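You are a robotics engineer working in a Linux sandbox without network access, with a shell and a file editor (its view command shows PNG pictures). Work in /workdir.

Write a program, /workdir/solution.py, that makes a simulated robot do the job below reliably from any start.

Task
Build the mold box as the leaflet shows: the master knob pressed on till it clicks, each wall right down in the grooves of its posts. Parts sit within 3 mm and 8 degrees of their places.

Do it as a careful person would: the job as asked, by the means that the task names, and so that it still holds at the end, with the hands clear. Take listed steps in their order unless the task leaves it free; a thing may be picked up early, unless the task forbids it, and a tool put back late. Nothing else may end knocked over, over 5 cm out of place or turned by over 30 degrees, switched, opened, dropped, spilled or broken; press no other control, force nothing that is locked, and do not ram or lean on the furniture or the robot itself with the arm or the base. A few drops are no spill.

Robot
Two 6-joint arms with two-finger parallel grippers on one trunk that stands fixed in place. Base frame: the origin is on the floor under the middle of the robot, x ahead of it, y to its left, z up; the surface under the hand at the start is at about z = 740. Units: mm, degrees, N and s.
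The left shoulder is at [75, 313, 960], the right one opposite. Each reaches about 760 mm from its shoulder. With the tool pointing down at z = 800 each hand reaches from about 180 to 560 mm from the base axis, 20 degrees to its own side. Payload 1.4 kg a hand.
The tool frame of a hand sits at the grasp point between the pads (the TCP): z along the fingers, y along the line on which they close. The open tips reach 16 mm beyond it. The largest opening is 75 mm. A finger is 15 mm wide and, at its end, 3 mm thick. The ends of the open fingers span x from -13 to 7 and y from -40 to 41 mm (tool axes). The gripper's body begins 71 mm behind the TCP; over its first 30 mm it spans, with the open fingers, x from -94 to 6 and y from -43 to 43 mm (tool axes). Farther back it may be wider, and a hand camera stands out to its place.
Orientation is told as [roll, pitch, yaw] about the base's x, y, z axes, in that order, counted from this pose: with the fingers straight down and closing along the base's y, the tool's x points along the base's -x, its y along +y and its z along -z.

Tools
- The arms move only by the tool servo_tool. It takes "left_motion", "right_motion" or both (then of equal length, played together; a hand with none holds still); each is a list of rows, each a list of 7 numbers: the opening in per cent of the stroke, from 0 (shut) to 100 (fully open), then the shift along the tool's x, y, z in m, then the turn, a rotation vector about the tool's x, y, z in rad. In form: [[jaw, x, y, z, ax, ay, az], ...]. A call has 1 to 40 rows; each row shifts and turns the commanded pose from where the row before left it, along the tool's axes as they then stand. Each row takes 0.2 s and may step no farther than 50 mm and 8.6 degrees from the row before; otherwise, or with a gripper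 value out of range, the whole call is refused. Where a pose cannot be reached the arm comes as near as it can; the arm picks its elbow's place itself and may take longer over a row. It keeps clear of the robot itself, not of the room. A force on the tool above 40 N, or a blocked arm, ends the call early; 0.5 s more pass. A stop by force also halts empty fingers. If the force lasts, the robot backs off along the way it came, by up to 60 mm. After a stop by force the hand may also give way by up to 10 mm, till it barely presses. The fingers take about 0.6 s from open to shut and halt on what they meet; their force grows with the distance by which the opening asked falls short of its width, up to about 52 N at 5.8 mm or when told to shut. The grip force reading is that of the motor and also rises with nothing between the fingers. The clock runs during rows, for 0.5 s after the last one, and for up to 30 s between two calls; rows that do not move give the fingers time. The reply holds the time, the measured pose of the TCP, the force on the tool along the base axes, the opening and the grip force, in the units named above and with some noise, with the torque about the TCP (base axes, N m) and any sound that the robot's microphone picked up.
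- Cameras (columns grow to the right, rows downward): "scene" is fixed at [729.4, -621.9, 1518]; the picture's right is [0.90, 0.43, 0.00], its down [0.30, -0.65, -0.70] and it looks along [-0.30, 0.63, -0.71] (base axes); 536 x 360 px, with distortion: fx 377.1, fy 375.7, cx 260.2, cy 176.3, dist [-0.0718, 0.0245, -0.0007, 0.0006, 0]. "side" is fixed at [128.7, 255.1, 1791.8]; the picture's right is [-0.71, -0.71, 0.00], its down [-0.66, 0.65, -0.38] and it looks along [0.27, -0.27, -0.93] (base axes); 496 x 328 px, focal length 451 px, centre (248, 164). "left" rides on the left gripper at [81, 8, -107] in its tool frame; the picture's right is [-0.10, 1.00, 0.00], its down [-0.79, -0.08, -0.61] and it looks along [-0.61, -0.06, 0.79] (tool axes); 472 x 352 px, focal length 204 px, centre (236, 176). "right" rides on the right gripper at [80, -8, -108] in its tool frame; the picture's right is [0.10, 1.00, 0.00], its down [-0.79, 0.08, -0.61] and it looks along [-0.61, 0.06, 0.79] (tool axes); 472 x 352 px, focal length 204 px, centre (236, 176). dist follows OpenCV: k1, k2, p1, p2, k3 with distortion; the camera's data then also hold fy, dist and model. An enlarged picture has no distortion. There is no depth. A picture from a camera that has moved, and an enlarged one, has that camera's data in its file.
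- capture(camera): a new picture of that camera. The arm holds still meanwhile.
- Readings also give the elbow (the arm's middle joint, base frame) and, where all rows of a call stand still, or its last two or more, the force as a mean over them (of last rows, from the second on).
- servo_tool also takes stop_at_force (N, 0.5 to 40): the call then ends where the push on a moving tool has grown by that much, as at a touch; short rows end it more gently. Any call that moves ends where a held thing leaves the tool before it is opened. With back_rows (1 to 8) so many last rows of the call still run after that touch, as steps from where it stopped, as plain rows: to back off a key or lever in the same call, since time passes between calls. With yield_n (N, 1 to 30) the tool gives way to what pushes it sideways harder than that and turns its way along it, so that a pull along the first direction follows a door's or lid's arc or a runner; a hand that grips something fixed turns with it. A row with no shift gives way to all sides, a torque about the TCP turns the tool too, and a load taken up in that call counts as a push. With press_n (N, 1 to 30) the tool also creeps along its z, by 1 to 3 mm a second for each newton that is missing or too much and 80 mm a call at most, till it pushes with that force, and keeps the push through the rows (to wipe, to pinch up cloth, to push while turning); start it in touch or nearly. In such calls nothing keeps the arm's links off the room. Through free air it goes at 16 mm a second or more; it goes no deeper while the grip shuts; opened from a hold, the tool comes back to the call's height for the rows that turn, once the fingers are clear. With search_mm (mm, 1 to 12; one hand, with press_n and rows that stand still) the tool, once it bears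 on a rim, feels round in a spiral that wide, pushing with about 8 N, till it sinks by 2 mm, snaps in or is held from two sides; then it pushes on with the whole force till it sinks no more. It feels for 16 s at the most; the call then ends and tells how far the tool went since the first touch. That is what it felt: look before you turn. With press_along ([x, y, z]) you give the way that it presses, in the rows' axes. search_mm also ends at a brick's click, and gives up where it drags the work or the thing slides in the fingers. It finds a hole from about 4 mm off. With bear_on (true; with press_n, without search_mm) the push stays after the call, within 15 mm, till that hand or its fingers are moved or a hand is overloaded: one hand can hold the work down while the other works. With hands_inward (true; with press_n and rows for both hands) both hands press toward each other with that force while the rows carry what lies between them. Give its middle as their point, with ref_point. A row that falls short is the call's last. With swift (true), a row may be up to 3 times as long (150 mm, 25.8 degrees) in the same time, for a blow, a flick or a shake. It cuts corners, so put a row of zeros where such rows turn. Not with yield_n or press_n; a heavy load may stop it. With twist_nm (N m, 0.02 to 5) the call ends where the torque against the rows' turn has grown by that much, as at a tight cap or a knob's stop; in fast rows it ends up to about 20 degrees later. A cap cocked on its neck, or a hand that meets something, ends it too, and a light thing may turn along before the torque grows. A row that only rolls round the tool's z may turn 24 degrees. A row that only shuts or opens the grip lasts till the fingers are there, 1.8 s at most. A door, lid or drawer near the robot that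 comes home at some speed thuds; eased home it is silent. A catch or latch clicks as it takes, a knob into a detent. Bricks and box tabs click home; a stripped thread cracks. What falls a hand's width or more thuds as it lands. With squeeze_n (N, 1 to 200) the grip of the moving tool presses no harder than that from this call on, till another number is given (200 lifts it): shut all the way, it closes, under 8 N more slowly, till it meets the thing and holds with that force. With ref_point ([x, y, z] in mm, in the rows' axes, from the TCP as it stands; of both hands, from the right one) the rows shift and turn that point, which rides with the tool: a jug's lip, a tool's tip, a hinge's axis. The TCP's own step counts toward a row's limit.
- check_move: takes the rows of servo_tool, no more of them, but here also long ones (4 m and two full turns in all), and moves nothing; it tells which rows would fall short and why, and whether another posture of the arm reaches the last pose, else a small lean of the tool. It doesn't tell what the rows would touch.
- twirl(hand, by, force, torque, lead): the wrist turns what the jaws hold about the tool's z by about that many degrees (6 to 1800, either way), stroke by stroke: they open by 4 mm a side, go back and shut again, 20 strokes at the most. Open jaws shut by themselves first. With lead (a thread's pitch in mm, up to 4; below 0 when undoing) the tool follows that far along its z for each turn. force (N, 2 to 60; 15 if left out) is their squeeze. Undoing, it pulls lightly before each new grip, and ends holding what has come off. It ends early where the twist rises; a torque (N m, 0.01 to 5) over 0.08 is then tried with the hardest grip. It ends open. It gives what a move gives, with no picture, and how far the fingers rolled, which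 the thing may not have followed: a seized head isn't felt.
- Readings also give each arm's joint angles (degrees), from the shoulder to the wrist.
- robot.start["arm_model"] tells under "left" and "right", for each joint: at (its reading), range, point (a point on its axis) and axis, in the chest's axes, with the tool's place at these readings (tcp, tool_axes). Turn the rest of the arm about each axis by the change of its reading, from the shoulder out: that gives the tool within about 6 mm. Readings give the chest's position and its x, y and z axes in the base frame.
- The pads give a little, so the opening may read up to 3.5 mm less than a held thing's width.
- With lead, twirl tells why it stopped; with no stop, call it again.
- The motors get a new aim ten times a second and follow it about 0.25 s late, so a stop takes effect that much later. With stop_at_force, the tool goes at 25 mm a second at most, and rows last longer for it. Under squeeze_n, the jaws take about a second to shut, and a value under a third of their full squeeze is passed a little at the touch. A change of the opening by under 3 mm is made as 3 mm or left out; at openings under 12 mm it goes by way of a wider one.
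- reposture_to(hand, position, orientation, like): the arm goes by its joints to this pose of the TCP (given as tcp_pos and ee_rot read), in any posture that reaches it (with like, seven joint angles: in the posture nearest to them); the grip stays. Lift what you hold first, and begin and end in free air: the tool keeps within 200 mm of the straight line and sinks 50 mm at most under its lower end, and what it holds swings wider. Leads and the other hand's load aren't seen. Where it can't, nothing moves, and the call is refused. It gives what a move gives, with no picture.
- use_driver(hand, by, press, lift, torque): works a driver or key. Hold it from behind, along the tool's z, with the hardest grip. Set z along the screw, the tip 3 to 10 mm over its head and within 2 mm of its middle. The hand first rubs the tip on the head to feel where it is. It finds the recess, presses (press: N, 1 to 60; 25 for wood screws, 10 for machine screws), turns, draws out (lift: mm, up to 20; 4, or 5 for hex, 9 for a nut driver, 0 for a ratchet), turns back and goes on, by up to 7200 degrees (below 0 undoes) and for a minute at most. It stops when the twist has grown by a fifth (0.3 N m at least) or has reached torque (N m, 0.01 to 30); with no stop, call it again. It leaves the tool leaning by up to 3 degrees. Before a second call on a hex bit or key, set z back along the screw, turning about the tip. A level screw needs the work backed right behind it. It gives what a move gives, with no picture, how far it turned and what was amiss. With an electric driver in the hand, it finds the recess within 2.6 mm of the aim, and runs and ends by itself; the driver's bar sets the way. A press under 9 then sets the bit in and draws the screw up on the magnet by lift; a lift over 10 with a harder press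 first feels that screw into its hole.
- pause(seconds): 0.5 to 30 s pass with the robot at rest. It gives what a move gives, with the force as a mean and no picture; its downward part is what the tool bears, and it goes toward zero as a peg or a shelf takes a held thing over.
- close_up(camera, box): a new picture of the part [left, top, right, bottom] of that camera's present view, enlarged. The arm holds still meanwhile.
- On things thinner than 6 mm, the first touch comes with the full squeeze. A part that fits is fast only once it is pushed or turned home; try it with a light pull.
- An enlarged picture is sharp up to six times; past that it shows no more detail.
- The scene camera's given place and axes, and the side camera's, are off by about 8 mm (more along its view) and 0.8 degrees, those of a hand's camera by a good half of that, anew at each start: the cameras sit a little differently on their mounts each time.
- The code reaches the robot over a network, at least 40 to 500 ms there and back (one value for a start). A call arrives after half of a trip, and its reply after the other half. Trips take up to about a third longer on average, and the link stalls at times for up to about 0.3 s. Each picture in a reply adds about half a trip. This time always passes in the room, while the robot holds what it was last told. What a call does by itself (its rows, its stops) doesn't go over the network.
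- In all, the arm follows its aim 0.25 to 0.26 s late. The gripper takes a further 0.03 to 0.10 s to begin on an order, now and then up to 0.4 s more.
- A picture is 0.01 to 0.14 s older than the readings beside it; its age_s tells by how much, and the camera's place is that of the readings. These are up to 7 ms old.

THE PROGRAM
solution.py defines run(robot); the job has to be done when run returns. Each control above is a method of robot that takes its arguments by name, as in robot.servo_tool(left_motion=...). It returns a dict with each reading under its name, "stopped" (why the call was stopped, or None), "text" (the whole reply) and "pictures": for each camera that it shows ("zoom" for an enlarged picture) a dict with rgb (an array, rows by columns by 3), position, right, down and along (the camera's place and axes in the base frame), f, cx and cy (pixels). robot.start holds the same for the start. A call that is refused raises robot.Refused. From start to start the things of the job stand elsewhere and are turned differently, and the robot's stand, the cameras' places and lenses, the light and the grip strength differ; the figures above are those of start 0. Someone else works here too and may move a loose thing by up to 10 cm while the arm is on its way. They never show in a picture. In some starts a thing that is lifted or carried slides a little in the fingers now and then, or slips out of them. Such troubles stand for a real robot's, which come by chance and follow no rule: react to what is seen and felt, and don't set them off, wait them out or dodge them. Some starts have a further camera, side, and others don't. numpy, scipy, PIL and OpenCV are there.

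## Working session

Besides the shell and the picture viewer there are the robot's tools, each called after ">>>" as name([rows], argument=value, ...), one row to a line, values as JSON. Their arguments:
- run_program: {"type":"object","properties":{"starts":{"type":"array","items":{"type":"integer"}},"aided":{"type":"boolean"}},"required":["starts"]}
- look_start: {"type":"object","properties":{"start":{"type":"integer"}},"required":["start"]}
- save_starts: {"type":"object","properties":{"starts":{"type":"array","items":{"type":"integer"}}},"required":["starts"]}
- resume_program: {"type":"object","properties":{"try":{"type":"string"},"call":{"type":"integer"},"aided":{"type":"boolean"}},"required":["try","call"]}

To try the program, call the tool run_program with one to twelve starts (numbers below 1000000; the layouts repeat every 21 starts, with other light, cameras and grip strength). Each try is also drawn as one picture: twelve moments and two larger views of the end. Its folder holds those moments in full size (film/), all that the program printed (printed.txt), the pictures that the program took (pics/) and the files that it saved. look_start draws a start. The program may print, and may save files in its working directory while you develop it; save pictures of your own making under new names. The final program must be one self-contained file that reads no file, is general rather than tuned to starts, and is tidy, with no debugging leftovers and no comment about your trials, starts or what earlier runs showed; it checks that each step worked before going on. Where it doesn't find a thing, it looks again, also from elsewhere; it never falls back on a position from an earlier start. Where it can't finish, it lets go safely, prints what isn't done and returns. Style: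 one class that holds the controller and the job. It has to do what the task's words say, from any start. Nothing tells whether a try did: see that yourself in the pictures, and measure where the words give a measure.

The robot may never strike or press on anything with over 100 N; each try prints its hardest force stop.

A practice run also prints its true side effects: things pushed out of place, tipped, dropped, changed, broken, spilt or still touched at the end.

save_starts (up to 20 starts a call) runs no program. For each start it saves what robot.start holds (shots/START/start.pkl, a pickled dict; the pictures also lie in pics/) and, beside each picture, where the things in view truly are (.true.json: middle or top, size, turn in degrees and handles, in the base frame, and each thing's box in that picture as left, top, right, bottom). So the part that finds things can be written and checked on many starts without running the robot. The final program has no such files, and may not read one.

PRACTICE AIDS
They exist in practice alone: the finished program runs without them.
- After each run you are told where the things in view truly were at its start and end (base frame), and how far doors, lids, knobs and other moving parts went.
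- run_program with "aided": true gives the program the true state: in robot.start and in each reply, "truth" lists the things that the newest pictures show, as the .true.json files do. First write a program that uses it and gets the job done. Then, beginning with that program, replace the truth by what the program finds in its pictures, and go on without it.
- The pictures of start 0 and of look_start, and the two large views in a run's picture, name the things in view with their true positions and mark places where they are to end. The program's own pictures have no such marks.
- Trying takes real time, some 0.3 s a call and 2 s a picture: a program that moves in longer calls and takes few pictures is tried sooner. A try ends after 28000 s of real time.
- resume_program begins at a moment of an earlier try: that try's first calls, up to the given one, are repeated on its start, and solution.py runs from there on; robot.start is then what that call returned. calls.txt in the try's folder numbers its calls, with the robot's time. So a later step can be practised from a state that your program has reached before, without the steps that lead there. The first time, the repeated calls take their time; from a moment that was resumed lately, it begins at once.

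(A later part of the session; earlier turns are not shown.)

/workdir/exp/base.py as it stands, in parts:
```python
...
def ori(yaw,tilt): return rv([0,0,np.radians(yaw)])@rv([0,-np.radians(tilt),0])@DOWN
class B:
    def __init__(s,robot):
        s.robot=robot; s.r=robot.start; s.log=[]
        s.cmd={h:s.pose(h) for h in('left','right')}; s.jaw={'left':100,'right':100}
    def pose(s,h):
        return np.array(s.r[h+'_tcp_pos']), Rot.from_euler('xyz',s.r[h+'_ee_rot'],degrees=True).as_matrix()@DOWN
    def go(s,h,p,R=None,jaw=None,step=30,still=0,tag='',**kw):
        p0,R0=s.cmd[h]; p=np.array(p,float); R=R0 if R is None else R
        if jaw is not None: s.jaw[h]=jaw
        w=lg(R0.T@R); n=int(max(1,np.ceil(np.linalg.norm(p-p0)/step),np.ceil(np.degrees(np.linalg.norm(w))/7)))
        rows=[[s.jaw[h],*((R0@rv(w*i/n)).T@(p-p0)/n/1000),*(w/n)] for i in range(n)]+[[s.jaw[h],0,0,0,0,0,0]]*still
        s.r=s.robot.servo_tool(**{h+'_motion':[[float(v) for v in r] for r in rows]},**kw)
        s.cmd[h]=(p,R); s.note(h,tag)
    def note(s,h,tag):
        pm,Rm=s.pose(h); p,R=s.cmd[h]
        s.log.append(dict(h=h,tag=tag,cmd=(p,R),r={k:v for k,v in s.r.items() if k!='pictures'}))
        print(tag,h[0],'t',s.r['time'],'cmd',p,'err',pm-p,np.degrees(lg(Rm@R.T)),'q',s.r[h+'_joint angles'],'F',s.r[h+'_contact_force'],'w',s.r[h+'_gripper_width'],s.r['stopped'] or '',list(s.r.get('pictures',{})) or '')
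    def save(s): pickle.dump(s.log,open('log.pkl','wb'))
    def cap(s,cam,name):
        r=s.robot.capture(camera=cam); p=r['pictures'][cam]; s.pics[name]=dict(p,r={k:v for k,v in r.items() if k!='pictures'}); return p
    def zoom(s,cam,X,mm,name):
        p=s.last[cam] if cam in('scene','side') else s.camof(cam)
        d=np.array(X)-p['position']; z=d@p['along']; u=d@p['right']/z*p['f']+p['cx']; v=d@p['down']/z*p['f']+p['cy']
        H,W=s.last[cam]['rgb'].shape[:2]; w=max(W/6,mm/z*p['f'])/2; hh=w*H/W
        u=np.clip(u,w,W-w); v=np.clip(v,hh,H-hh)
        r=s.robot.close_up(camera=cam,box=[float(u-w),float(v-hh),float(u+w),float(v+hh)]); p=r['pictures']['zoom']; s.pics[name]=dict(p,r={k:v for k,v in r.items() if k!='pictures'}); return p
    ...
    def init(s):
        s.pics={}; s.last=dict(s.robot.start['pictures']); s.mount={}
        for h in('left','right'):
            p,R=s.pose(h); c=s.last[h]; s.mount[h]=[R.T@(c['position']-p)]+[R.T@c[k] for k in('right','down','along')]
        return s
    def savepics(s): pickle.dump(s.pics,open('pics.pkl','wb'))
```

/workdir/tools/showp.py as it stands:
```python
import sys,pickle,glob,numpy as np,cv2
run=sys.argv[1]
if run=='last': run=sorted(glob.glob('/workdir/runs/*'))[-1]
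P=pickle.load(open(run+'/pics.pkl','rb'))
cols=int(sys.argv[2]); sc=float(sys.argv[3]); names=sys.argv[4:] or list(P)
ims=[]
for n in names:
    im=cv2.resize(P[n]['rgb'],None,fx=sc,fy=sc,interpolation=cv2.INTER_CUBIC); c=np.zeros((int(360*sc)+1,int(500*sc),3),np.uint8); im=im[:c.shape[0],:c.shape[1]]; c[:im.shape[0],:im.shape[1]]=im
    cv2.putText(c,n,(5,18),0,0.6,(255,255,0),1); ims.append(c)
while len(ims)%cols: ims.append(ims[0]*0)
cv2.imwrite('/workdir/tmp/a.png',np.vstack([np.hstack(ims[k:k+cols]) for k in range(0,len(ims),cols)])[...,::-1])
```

View /workdir/tmp/a.png

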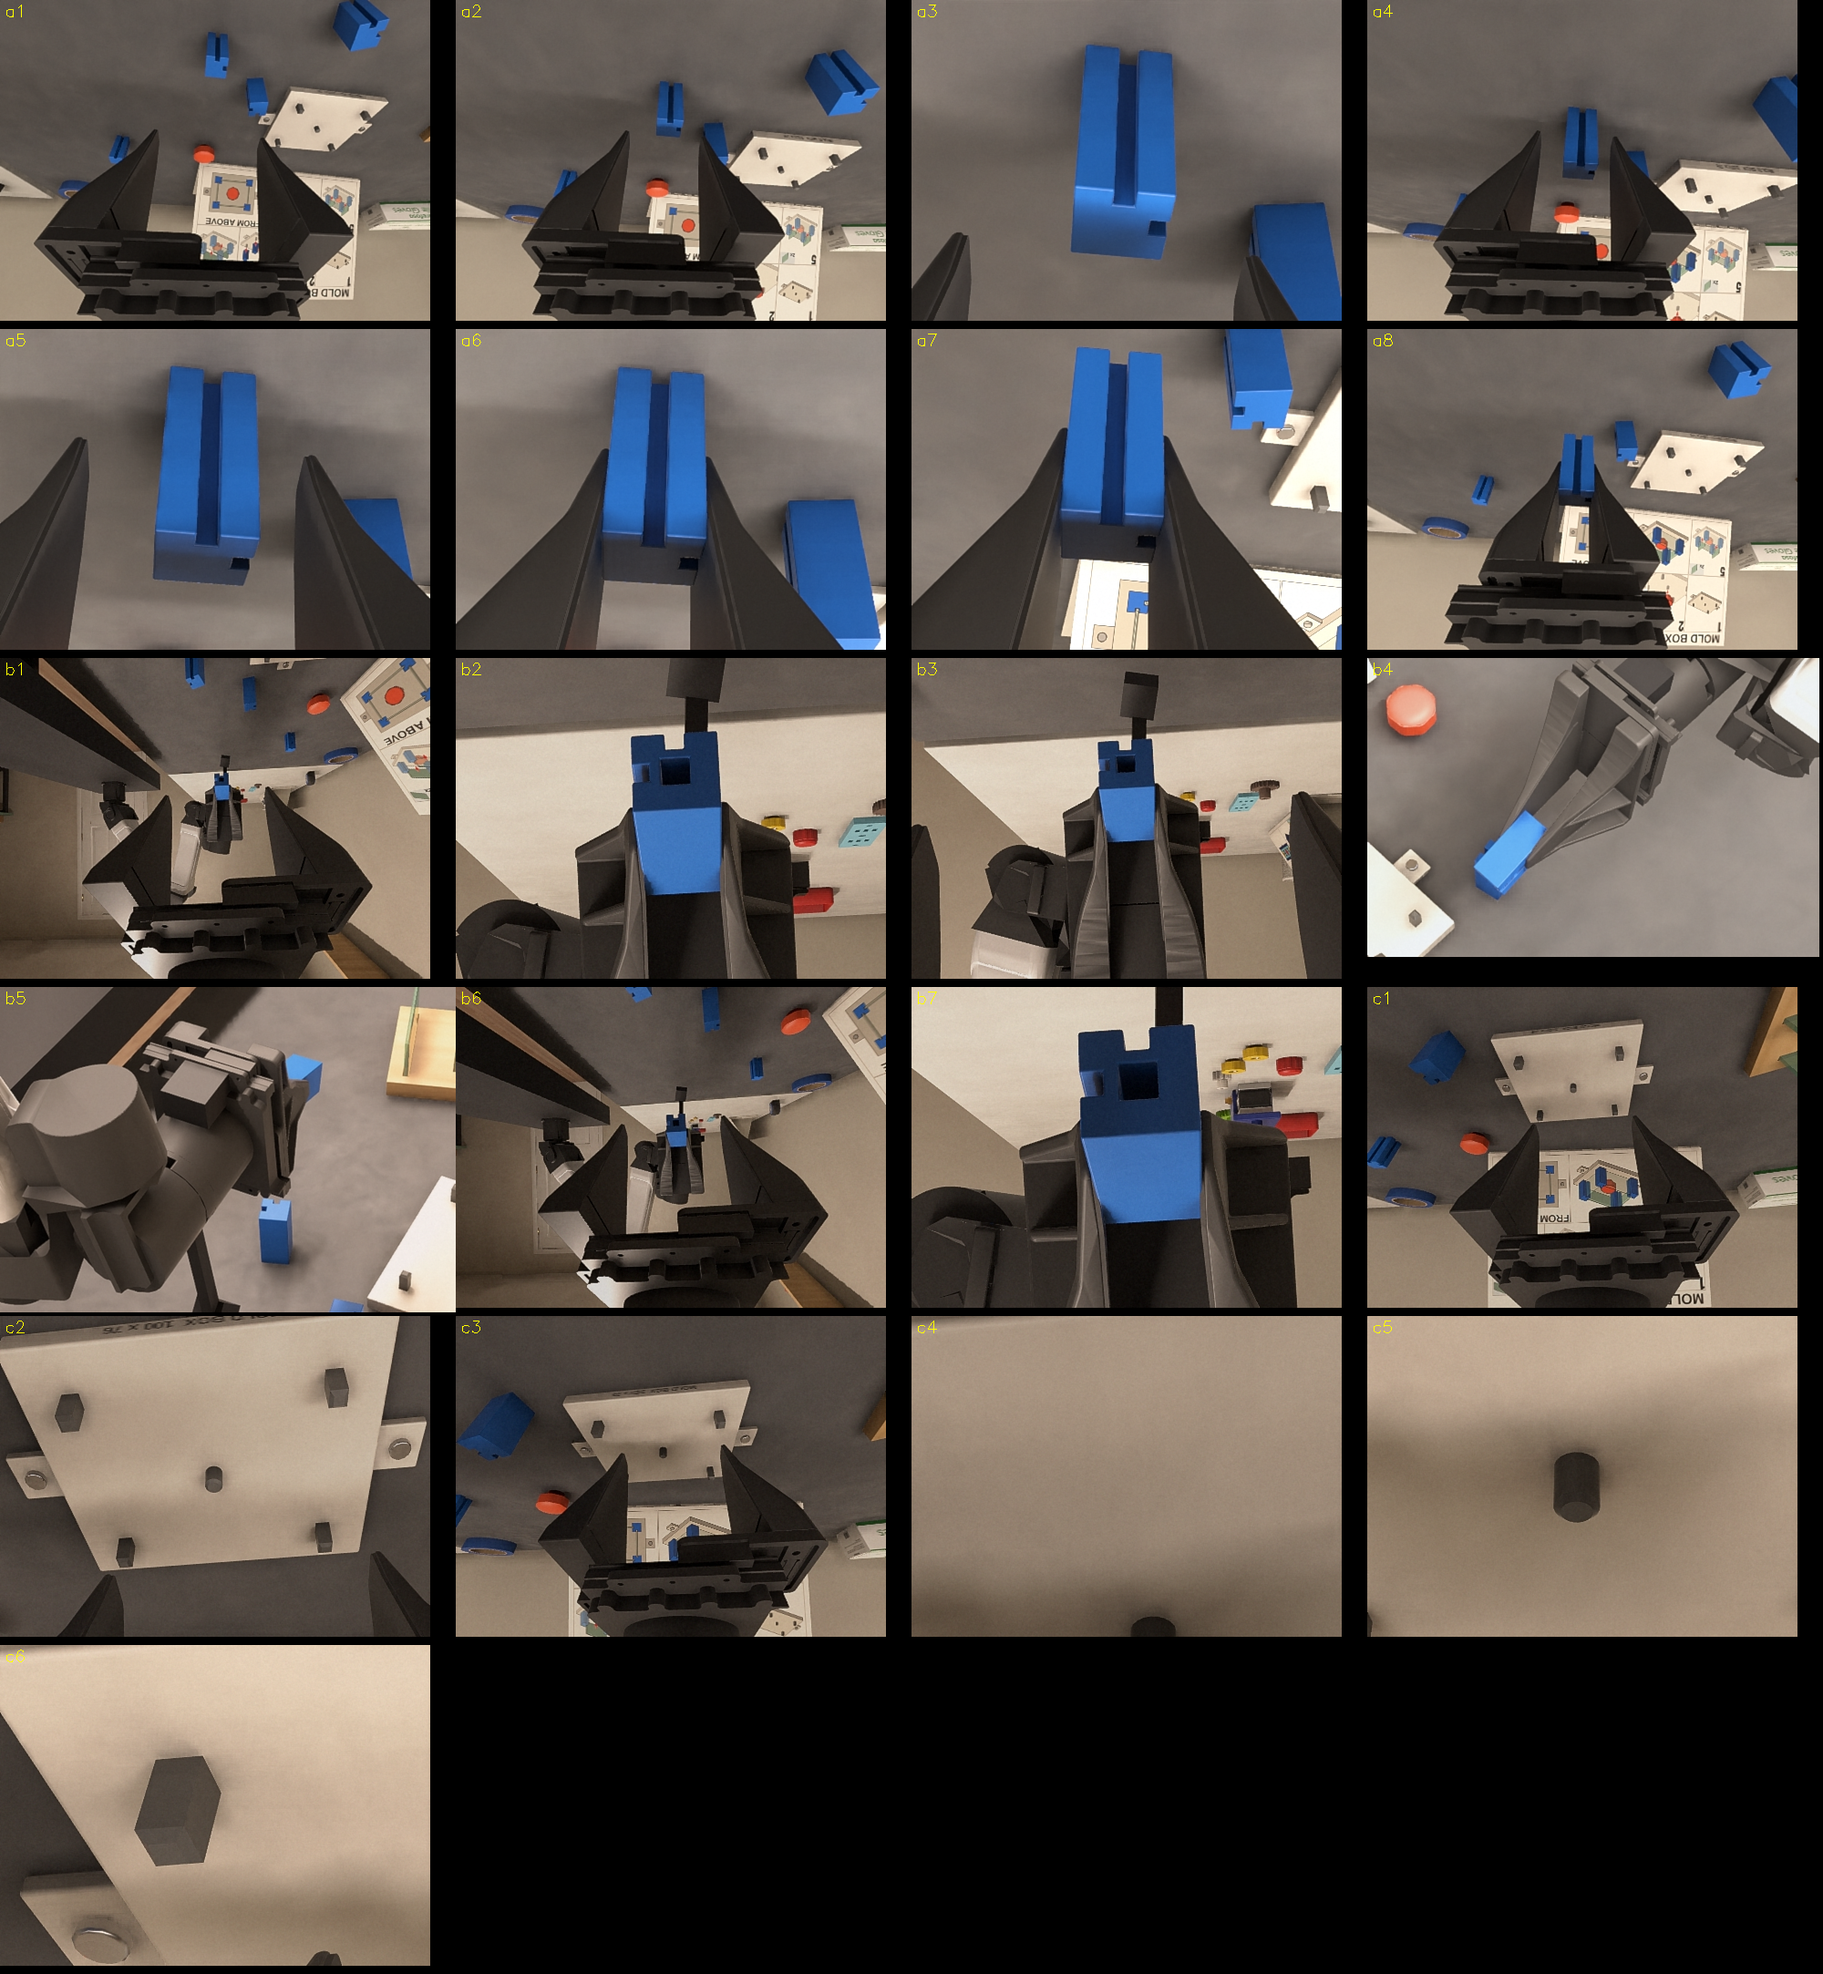

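```bash
cd /workdir; cat > exp/e3.py <<'EOF'
def run(robot):
    b=B(robot).init(); h='right'
    R=ori(12,40); P=np.array([618.,-132,762])
    b.go(h,P+[-30,0,120],R); b.go(h,P-60*R[:,2],R); b.zoom(h,P-[0,0,5],80,'k1')
    b.go(h,P,R,step=15); b.zoom(h,P-[0,0,5],110,'k2')
    b.go(h,P,R,jaw=0,still=3); 
    b.go(h,P+[-30,0,100],R); b.zoom(h,P+[-30,0,92],90,'k3')
    b.go(h,[420,-100,900],ori(0,40))
    b.go('left',[420,150,1000],ori(-90,50)); b.go('left',[420,50,880],ori(-90,53)); b.cap('left','g0')
    b.zoom('left',[420,-100,895],60,'k4'); b.zoom('left',[370,-100,970],330,'g1')
    b.go(h,[420,-100,1000],ori(0,40)); b.zoom('left',[420,-100,995],60,'k5')
    b.go(h,[420,-100,900],ori(0,0)); b.zoom('left',[420,-100,970],300,'g2')
    b.go(h,[420,-100,900],ori(-80,0)); b.zoom('left',[420,-100,970],300,'g3')
    b.go(h,[400,-150,900],ori(90,0)); b.zoom('left',[400,-120,970],300,'g4')
    b.go(h,[400,-300,950],ori(0,0))
    h='left'
    R=ori(-72,30); P=np.array([451.,294,782])
    b.go(h,[420,150,1000],ori(-90,50)); b.go(h,P+[0,0,100],R,jaw=35);  b.cap(h,'w0'); b.zoom(h,P-[0,0,15],250,'w1')
    b.go(h,P-50*R[:,2],R); b.zoom(h,P-[0,0,15],200,'w2')
    b.go(h,P,R,step=15); b.cap(h,'w3')
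    b.go(h,P,R,jaw=0,still=3); b.zoom(h,P-[0,0,15],150,'w4')
    b.go(h,P+[0,0,80],R,step=10); b.zoom(h,P+[0,0,65],150,'w5')
    b.go(h,[482,48,830],ori(-90,30)); b.zoom(h,[482,48,815],150,'w6'); b.zoom('scene',[482,48,815],150,'w7'); b.zoom('side',[482,48,815],150,'w8')
    b.savepics()
EOF
cat exp/base.py exp/e3.py > solution.py
```

```text
(no output)
```

>>> run_program(starts=[0])

```text
start 0: the program ran to its end; ended at 64 s after 39 calls; force stops 0; side effects: mb master is still touched; mb wall2 is still touched; picture: runs/006_start0/film.png
truly, at the start (base frame, mm): corner post middle [370.0, -3.0, 765.0], turned 109.0 degrees; corner post middle [462.0, -73.0, 765.0], turned -79.0 degrees; corner post middle [415.0, -132.0, 765.0], turned 91.0 degrees; corner post middle [613.0, -291.0, 765.0], turned 82.0 degrees; long mold wall middle [367.0, 267.0, 769.0], turned -72.0 degrees; short mold wall middle [409.0, 281.0, 769.0], turned -72.0 degrees; long mold wall middle [451.0, 294.0, 769.0], turned -72.0 degrees; short mold wall middle [493.0, 307.0, 769.0], turned -72.0 degrees; master knob middle [618.0, -132.0, 755.0], turned 66.0 degrees; wall holder middle [430.0, 287.0, 748.0], turned -72.0 degrees
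truly, at the end (base frame, mm): corner post middle [370.0, -3.0, 765.0], turned 109.0 degrees; corner post middle [462.0, -73.0, 765.0], turned -79.0 degrees; corner post middle [415.0, -132.0, 765.0], turned 91.0 degrees; corner post middle [613.0, -291.0, 765.0], turned 82.0 degrees; long mold wall middle [367.0, 267.0, 769.0], turned -72.0 degrees; short mold wall middle [409.0, 280.0, 769.0], turned -72.0 degrees; long mold wall middle [481.0, 50.0, 815.0], turned -90.0 degrees; short mold wall middle [493.0, 307.0, 769.0], turned -72.0 degrees; master knob middle [396.0, -300.0, 942.0], turned 59.0 degrees; wall holder middle [430.0, 287.0, 748.0], turned -72.0 degrees; leaflet middle [778.0, 65.0, 873.0], turned -94.0 degrees
5] F [-7.3, -2.6, 1.4] w 75.0  
 r t 10.3 cmd [ 618. -132.  762.] err [0.2 0.  2.2] [ 0.14 -0.28 -0.04] q [17.4, 57.5, 0.0, 76.1, 6.2, 93.5, 4.2] F [-0.8, 0.3, 0.7] w 40.5  
 r t 12.0 cmd [ 588. -132.  862.] err [ 0.3 -0.4 -3.2] [0.05 0.11 0.16] q [18.4, 42.0, 0.0, 81.4, 16.8, 93.9, 4.8] F [6.5, 1.6, -0.9] w 40.5  
 r t 14.9 cmd [ 420. -100.  900.] err [ 1.   0.8 -2. ] [0.23 0.3  0.39] q [34.7, 12.8, 0.0, 114.9, 17.8, 111.0, 27.8] F [4.3, 2.2, -0.4] w 40.5  
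 l t 18.9 cmd [ 420.  150. 1000.] err [-1.3  2.7 -0.5] [0.5  0.2  0.47] q [7.9, 17.0, 0.0, 86.4, 67.2, 41.1, -77.4] F [-7.3, -0.9, -3.1] w 75.0  
 l t 21.1 cmd [420.  50. 880.] err [1.3 0.3 4.4] [-0.2  -0.42 -0.14] q [21.6, 24.6, 0.0, 106.1, 22.9, 42.0, -56.8] F [6.0, -0.2, -0.6] w 75.0  
 r t 24.8 cmd [ 420. -100. 1000.] err [-0.5 -0.3 -4.8] [-0.   0.7  0.4] q [34.7, 8.0, 0.0, 97.6, 40.3, 111.0, 27.8] F [-4.0, -3.2, -3.9] w 40.5  
 r t 27.7 cmd [ 420. -100.  900.] err [-0.5  0.5  1.7] [-0.2 -0.3  0.1] q [26.5, 42.3, 0.0, 64.4, 73.1, 90.3, 26.5] F [1.6, 0.6, -0.2] w 40.5  
 r t 31.8 cmd [ 420. -100.  900.] err [-0.2 -0.6 -2.7] [-0.27  0.36  0.2 ] q [23.1, 30.5, 0.0, 84.6, 65.4, 90.1, 102.9] F [3.5, 2.1, 2.8] w 40.5  
 r t 38.4 cmd [ 400. -150.  900.] err [ 0.2 -0.5 -1. ] [-0.2  0.3 -0.5] q [29.6, 28.7, 0.0, 87.2, 64.6, 90.0, -59.9] F [4.0, 2.0, 0.0] w 40.5  
 r t 42.6 cmd [ 400. -300.  950.] err [-0.5 -0.2 -3.8] [-0.2  0.4  0.4] q [0.1, 25.4, 0.0, 81.2, 73.8, 90.2, -0.3] F [6.1, 0.1, 0.9] w 40.5  
 l t 44.8 cmd [ 420.  150. 1000.] err [-1.1 -1.7 -3.3] [0.09 0.77 0.08] q [8.3, 17.7, 0.0, 86.2, 66.9, 40.7, -77.0] F [-3.9, -0.9, -1.6] w 75.0  
 l t 47.2 cmd [451. 294. 882.] err [ 0.8 -2.7  3.2] [-0.09 -0.39 -0.5 ] q [-5.2, 24.3, 0.0, 97.0, 51.3, 60.6, -75.9] F [0.3, 0.0, 1.4] w 26.5  
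 l t 49.9 cmd [443.27 317.78 825.3 ] err [ 1.53 -0.98  2.9 ] [ 0.3  -0.27 -0.1 ] q [-9.0, 28.9, 0.0, 104.1, 41.6, 60.6, -79.8] F [-1.6, -1.4, 0.3] w 26.5  
 l t 52.3 cmd [451. 294. 782.] err [ 1.1 -0.1  2.5] [-0.06 -0.47 -0.15] q [-5.6, 34.5, 0.0, 106.9, 31.2, 60.6, -75.9] F [-0.3, 0.2, 1.1] w 26.5  
 l t 54.9 cmd [451. 294. 782.] err [0.3 0.  1.4] [-0.14 -0.23 -0.2 ] q [-5.7, 34.6, 0.0, 106.9, 31.3, 60.5, -76.0] F [0.3, 0.1, 0.7] w 3.1  
 l t 58.0 cmd [451. 294. 862.] err [-2.2 -0.5 -4.1] [-0.11  0.33 -0.1 ] q [-5.6, 26.4, 0.0, 100.5, 46.5, 60.7, -75.8] F [0.3, -0.1, -1.7] w 3.1  
 l t 61.4 cmd [482.  48. 830.] err [-0.1  0.1  0.9] [-0.5  -0.09 -0.25] q [25.9, 46.0, 0.0, 75.1, 44.5, 62.8, -60.8] F [-8.4, 3.8, -0.4] w 3.1
```

```bash
cd /workdir; python3 tools/showp.py last 4 1.0
```

```text
(no output)
```

View /workdir/tmp/a.png

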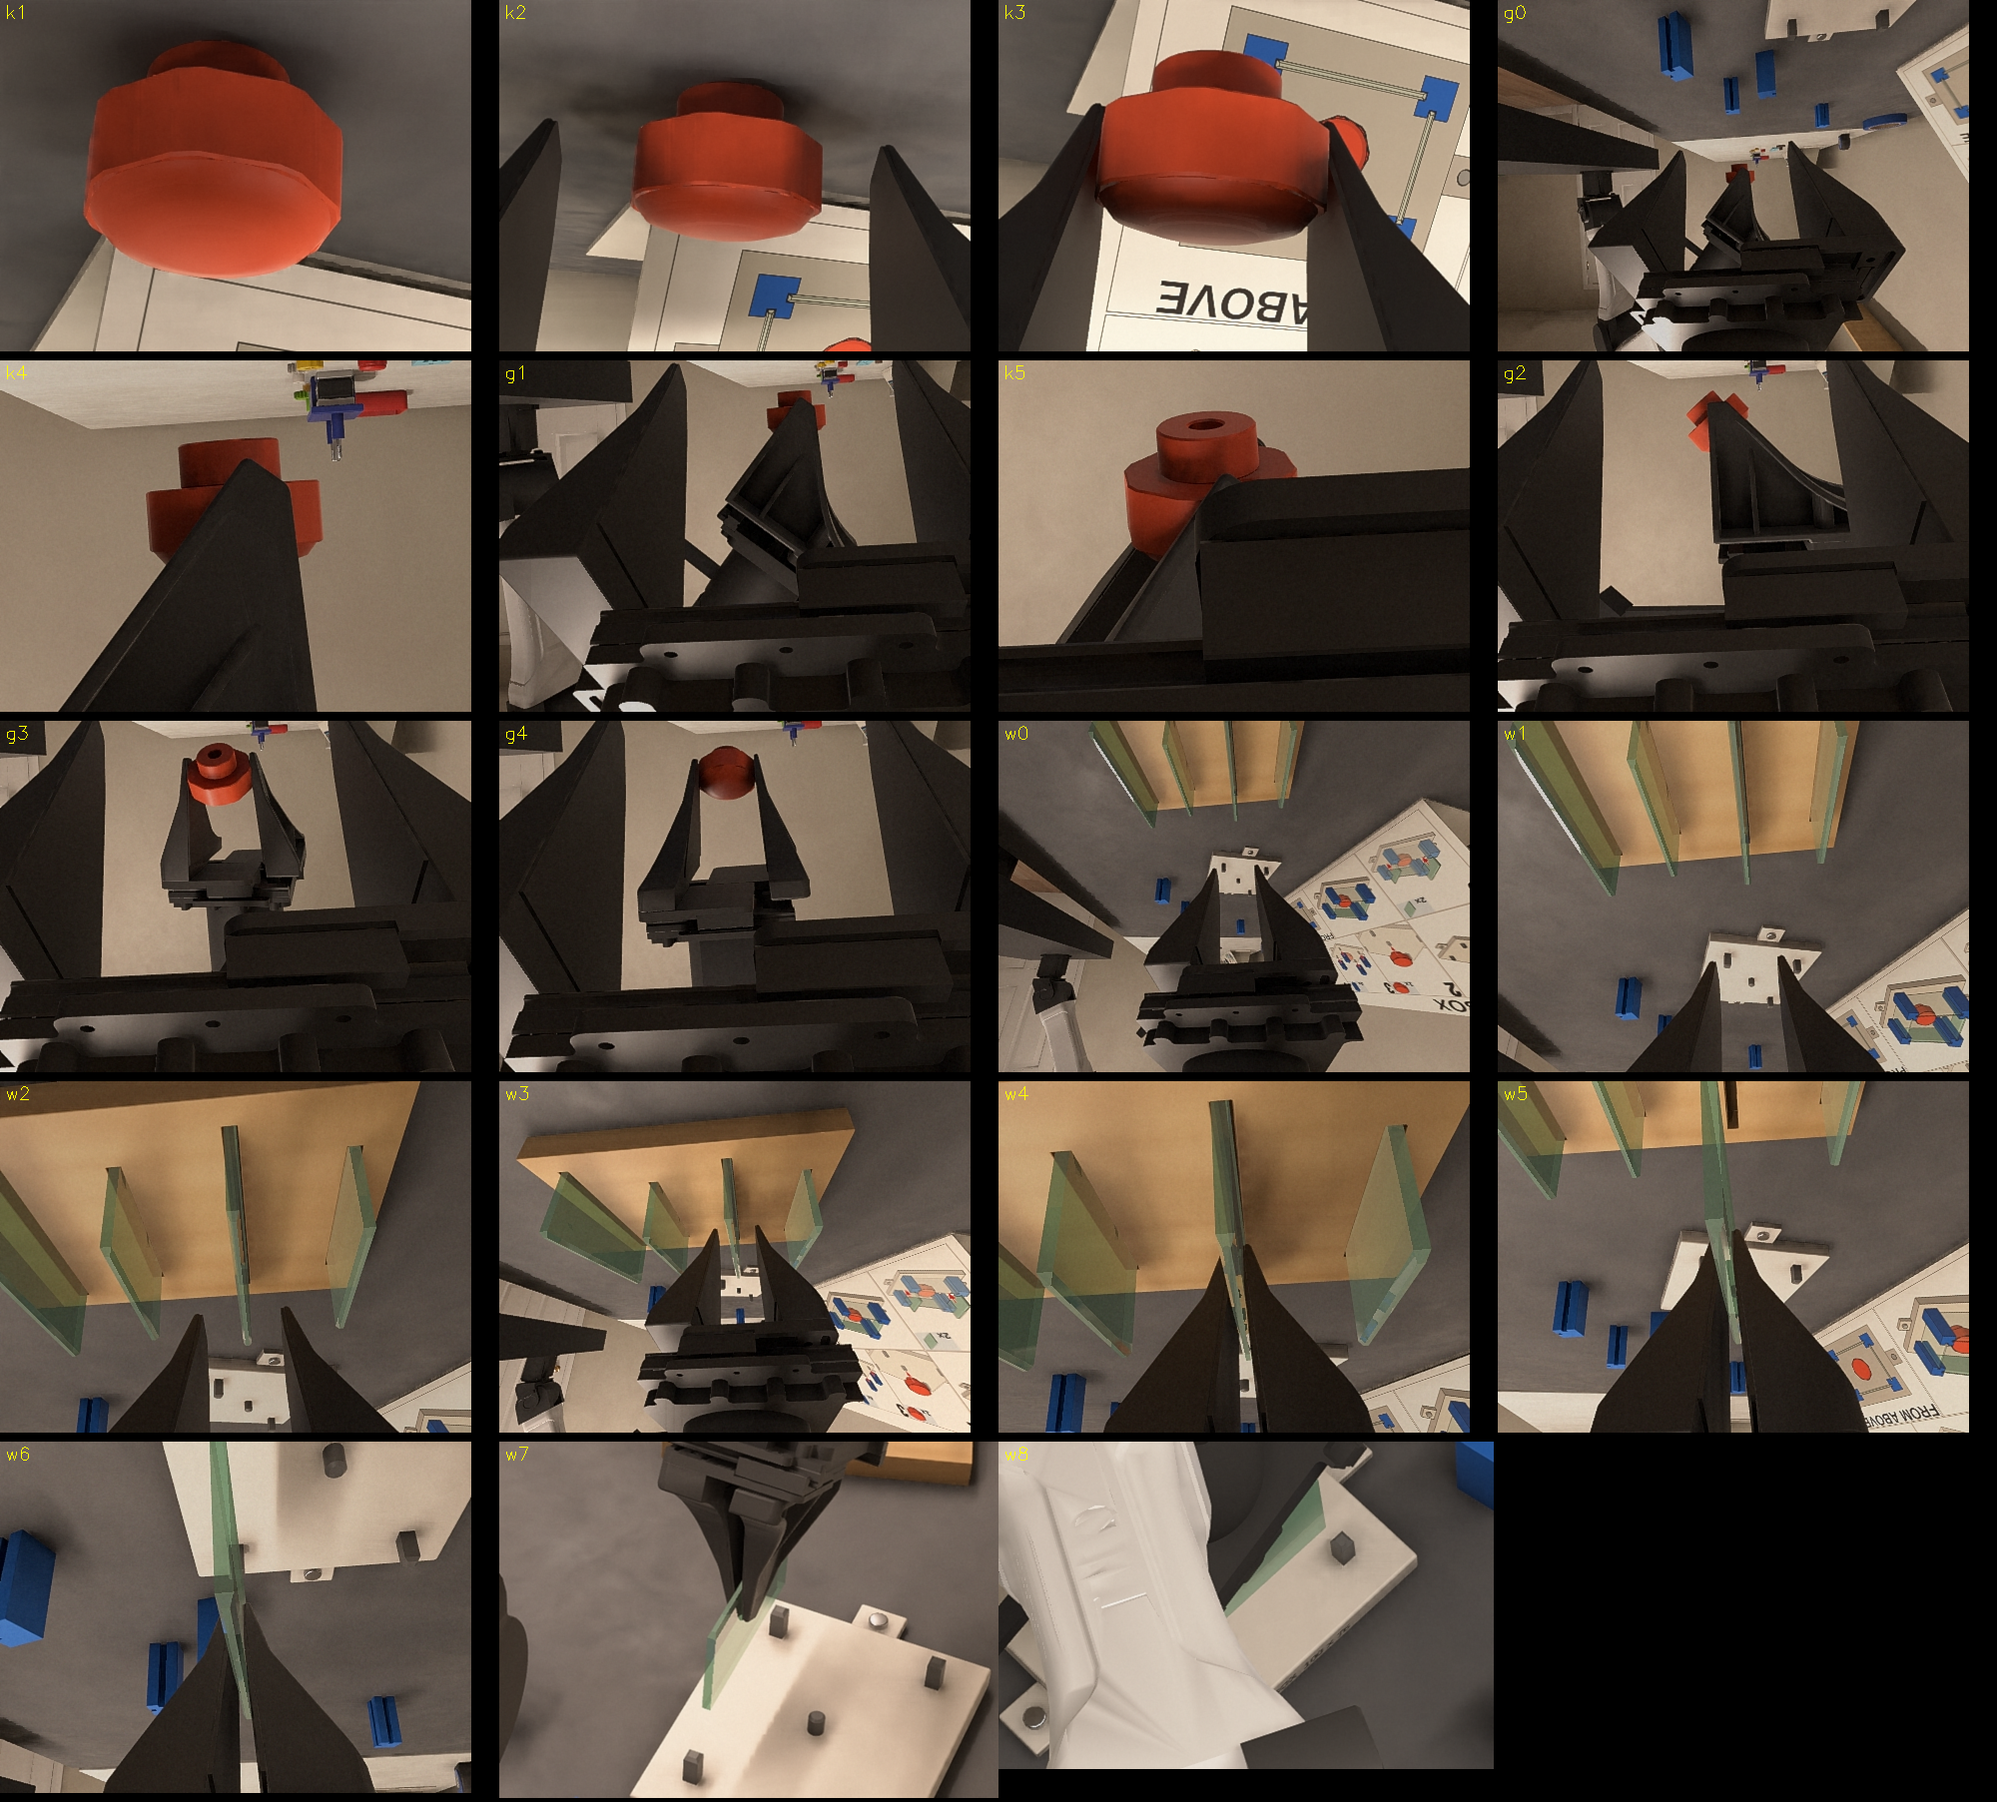

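```bash
cd /workdir; cat > exp/e4.py <<'EOF'
import cv2
def proj(p,X):
    X=np.atleast_2d(X)-np.array(p['position'])
    x=X@np.array(p['right']);y=X@np.array(p['down']);z=X@np.array(p['along'])
    x=x/z;y=y/z
    if 'dist' in p:
        k1,k2,p1,p2,k3=p['dist'];r=x*x+y*y;g=1+k1*r+k2*r*r+k3*r**3
        x,y=x*g,y*g
    return np.c_[x*p['f']+p['cx'],y*p.get('fy',p['f'])+p['cy']]
def findplate(s):
    best=[]
    for c in ('scene','side'):
        p=s['pictures'][c]
        X,Y=np.meshgrid(np.arange(650,400,-1),np.arange(250,-250,-1),indexing='ij')
        uv=proj(p,np.c_[X.ravel(),Y.ravel(),np.full(X.size,750)]).astype(np.float32).reshape(*X.shape,2)
        im=cv2.remap(p['rgb'],uv[...,0],uv[...,1],cv2.INTER_LINEAR)
        g=im.min(axis=2); m=(g>np.median(g)*1.45).astype(np.uint8)
        m=cv2.morphologyEx(m,cv2.MORPH_CLOSE,np.ones((15,15)));m=cv2.morphologyEx(m,cv2.MORPH_OPEN,np.ones((35,35)))
        for cc in cv2.findContours(m,0,1)[0]:
            r=cv2.minAreaRect(cc)
            if 14000<r[1][0]*r[1][1]<22000: best.append([650-r[0][1],250-r[0][0],750])
    return np.mean(best,0)
def run(robot):
    b=B(robot).init(); C=findplate(robot.start); print(C)
    b.pics['plate']=C; b.pics['start']={k:v for k,v in robot.start.items()}
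    b.zoom('scene',C,260,'scene'); b.zoom('side',C,260,'side')
    b.go('left',[280,450,980],ori(0,0)); b.go('right',[280,-450,980],ori(0,0))
    for h,sg in(('right',1),('left',-1)):
        b.go(h,[420,-250*sg,900],ori(0,0))
        for jaw in (100,50,0):
            p,R=b.cmd[h]; b.go(h,p,R,jaw=jaw,still=4); p,R=b.pose(h); b.zoom(h,p+R@[0,0,-10],150,f'{h}_f{jaw}')
        b.zoom(h,p+R@[0,0,10],40,f'{h}_tip')
        k=0
        for d,yaw,tilt in [((-20,-20,130),0,20),((0,0,80),0,25),((0,0,81),0,25),((0,0,90),0,25),((0,0,80),0,25),((0,10,80),0,25),((0,0,80),0,25),((0,0,80),4,25),((0,0,80),0,25),((20,20,80),0,40),((-20,-30,100),-30,10),((0,0,100),40,30),((0,-20,90),90,25),((0,0,90),90,45),((-30,-30,130),70,10),((-20,-20,70),20,15),((-80,-100,130),30,20),((-120,-50,130),0,25)]:
            b.go(h,C+np.array(d)*[1,sg,1],ori(yaw*sg,tilt),jaw=100,still=1)
            b.cap(h,f'{h}_c{k}'); b.zoom(h,C,260,f'{h}_z{k}'); k+=1
        b.go(h,[280,-450*sg,980],ori(0,0))
    b.savepics(); b.save()
EOF
sed -i 's/^        print(tag,h\[0\]/        if s.verbose: print(tag,h[0]/; s/^class B:/class B:\n    verbose=False/' exp/base.py
cat exp/base.py exp/e4.py > solution.py
```

```text
(no output)
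```

>>> run_program(starts=[0,4,9,14])

```text
start 0: the program ran to its end; ended at 150 s after 130 calls; force stops 0; side effects: none; picture: runs/007_start0/film.png
truly, at the start (base frame, mm): corner post middle [370.0, -3.0, 765.0], turned 109.0 degrees; corner post middle [462.0, -73.0, 765.0], turned -79.0 degrees; corner post middle [415.0, -132.0, 765.0], turned 91.0 degrees; corner post middle [613.0, -291.0, 765.0], turned 82.0 degrees; long mold wall middle [367.0, 267.0, 769.0], turned -72.0 degrees; short mold wall middle [409.0, 281.0, 769.0], turned -72.0 degrees; long mold wall middle [451.0, 294.0, 769.0], turned -72.0 degrees; short mold wall middle [493.0, 307.0, 769.0], turned -72.0 degrees; master knob middle [618.0, -132.0, 755.0], turned 66.0 degrees; wall holder middle [430.0, 287.0, 748.0], turned -72.0 degrees
truly, at the end (base frame, mm): corner post middle [370.0, -3.0, 765.0], turned 109.0 degrees; corner post middle [462.0, -73.0, 765.0], turned -79.0 degrees; corner post middle [415.0, -132.0, 765.0], turned 91.0 degrees; corner post middle [613.0, -291.0, 765.0], turned 82.0 degrees; long mold wall middle [367.0, 267.0, 769.0], turned -72.0 degrees; short mold wall middle [409.0, 281.0, 769.0], turned -72.0 degrees; long mold wall middle [451.0, 294.0, 769.0], turned -72.0 degrees; short mold wall middle [493.0, 307.0, 769.0], turned -72.0 degrees; master knob middle [618.0, -132.0, 755.0], turned 66.0 degrees; wall holder middle [430.0, 287.0, 748.0], turned -72.0 degrees
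[520.5  47.5 750. ]

start 4: the program ran to its end; ended at 99 s after 130 calls; force stops 0; side effects: none; picture: runs/007_start4/film.png
truly, at the start (base frame, mm): corner post middle [503.0, -234.0, 765.0], turned 145.0 degrees; corner post middle [514.0, -182.0, 765.0], turned 119.0 degrees; corner post middle [404.0, -369.0, 765.0], turned -14.0 degrees; corner post middle [552.0, -335.0, 765.0], turned -27.0 degrees; long mold wall middle [438.0, 235.0, 769.0], turned -101.0 degrees; short mold wall middle [481.0, 226.0, 769.0], turned -101.0 degrees; long mold wall middle [524.0, 217.0, 769.0], turned -101.0 degrees; short mold wall middle [567.0, 209.0, 769.0], turned -101.0 degrees; master knob middle [679.0, -114.0, 755.0], turned -79.0 degrees; wall holder middle [502.0, 222.0, 748.0], turned -101.0 degrees
truly, at the end (base frame, mm): corner post middle [503.0, -234.0, 765.0], turned 145.0 degrees; corner post middle [514.0, -182.0, 765.0], turned 119.0 degrees; corner post middle [404.0, -369.0, 765.0], turned -14.0 degrees; corner post middle [552.0, -335.0, 765.0], turned -27.0 degrees; long mold wall middle [438.0, 235.0, 769.0], turned -101.0 degrees; short mold wall middle [481.0, 226.0, 769.0], turned -101.0 degrees; long mold wall middle [524.0, 217.0, 769.0], turned -101.0 degrees; short mold wall middle [567.0, 209.0, 769.0], turned -101.0 degrees; master knob middle [679.0, -114.0, 755.0], turned -79.0 degrees; wall holder middle [502.0, 222.0, 748.0], turned -101.0 degrees
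[521.5   -2.25 750.  ]

start 9: the program ran to its end; ended at 113 s after 130 calls; force stops 0; side effects: none; picture: runs/007_start9/film.png
truly, at the start (base frame, mm): corner post middle [410.0, -165.0, 765.0], turned -77.0 degrees; corner post middle [457.0, -306.0, 765.0], turned -144.0 degrees; corner post middle [484.0, -260.0, 765.0], turned -148.0 degrees; corner post middle [570.0, -293.0, 765.0], turned 77.0 degrees; long mold wall middle [400.0, 263.0, 769.0], turned -125.0 degrees; short mold wall middle [436.0, 238.0, 769.0], turned -125.0 degrees; long mold wall middle [472.0, 213.0, 769.0], turned -125.0 degrees; short mold wall middle [508.0, 188.0, 769.0], turned -125.0 degrees; master knob middle [670.0, 9.0, 755.0], turned 88.0 degrees; wall holder middle [454.0, 226.0, 748.0], turned -125.0 degrees
truly, at the end (base frame, mm): corner post middle [410.0, -165.0, 765.0], turned -77.0 degrees; corner post middle [457.0, -306.0, 765.0], turned -144.0 degrees; corner post middle [484.0, -260.0, 765.0], turned -148.0 degrees; corner post middle [570.0, -293.0, 765.0], turned 77.0 degrees; long mold wall middle [400.0, 263.0, 769.0], turned -125.0 degrees; short mold wall middle [436.0, 238.0, 769.0], turned -125.0 degrees; long mold wall middle [472.0, 213.0, 769.0], turned -125.0 degrees; short mold wall middle [508.0, 188.0, 769.0], turned -125.0 degrees; master knob middle [670.0, 9.0, 755.0], turned 88.0 degrees; wall holder middle [454.0, 226.0, 748.0], turned -125.0 degrees
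[524.5   16.25 750.  ]

start 14: the program ran to its end; ended at 147 s after 130 calls; force stops 0; side effects: none; picture: runs/007_start14/film.png
truly, at the start (base frame, mm): corner post middle [407.0, 29.0, 765.0], turned 140.0 degrees; corner post middle [424.0, -72.0, 765.0], turned -52.0 degrees; corner post middle [586.0, -310.0, 765.0], turned -147.0 degrees; corner post middle [500.0, -298.0, 765.0], turned -18.0 degrees; long mold wall middle [366.0, 217.0, 769.0], turned -90.0 degrees; short mold wall middle [410.0, 217.0, 769.0], turned -90.0 degrees; long mold wall middle [454.0, 216.0, 769.0], turned -90.0 degrees; short mold wall middle [498.0, 216.0, 769.0], turned -90.0 degrees; master knob middle [604.0, -154.0, 755.0], turned 157.0 degrees; wall holder middle [432.0, 216.0, 748.0], turned -90.0 degrees
truly, at the end (base frame, mm): corner post middle [407.0, 29.0, 765.0], turned 140.0 degrees; corner post middle [424.0, -72.0, 765.0], turned -52.0 degrees; corner post middle [586.0, -310.0, 765.0], turned -147.0 degrees; corner post middle [500.0, -298.0, 765.0], turned -18.0 degrees; long mold wall middle [366.0, 217.0, 769.0], turned -90.0 degrees; short mold wall middle [410.0, 217.0, 769.0], turned -90.0 degrees; long mold wall middle [454.0, 216.0, 769.0], turned -90.0 degrees; short mold wall middle [498.0, 216.0, 769.0], turned -90.0 degrees; master knob middle [604.0, -154.0, 755.0], turned 157.0 degrees; wall holder middle [432.0, 216.0, 748.0], turned -90.0 degrees
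[521.25  42.5  750.  ]
```

```bash
cd /workdir; ls runs; python3 tools/showp.py last 4 1.0 right_f100 right_f50 right_f0 right_tip left_f100 left_f50 left_f0 left_tip right_z0 right_z1 right_z9 right_z13
```

```text
002_start0
004_start0
005_start0
006_start0
007_start0
007_start14
007_start4
007_start9
```

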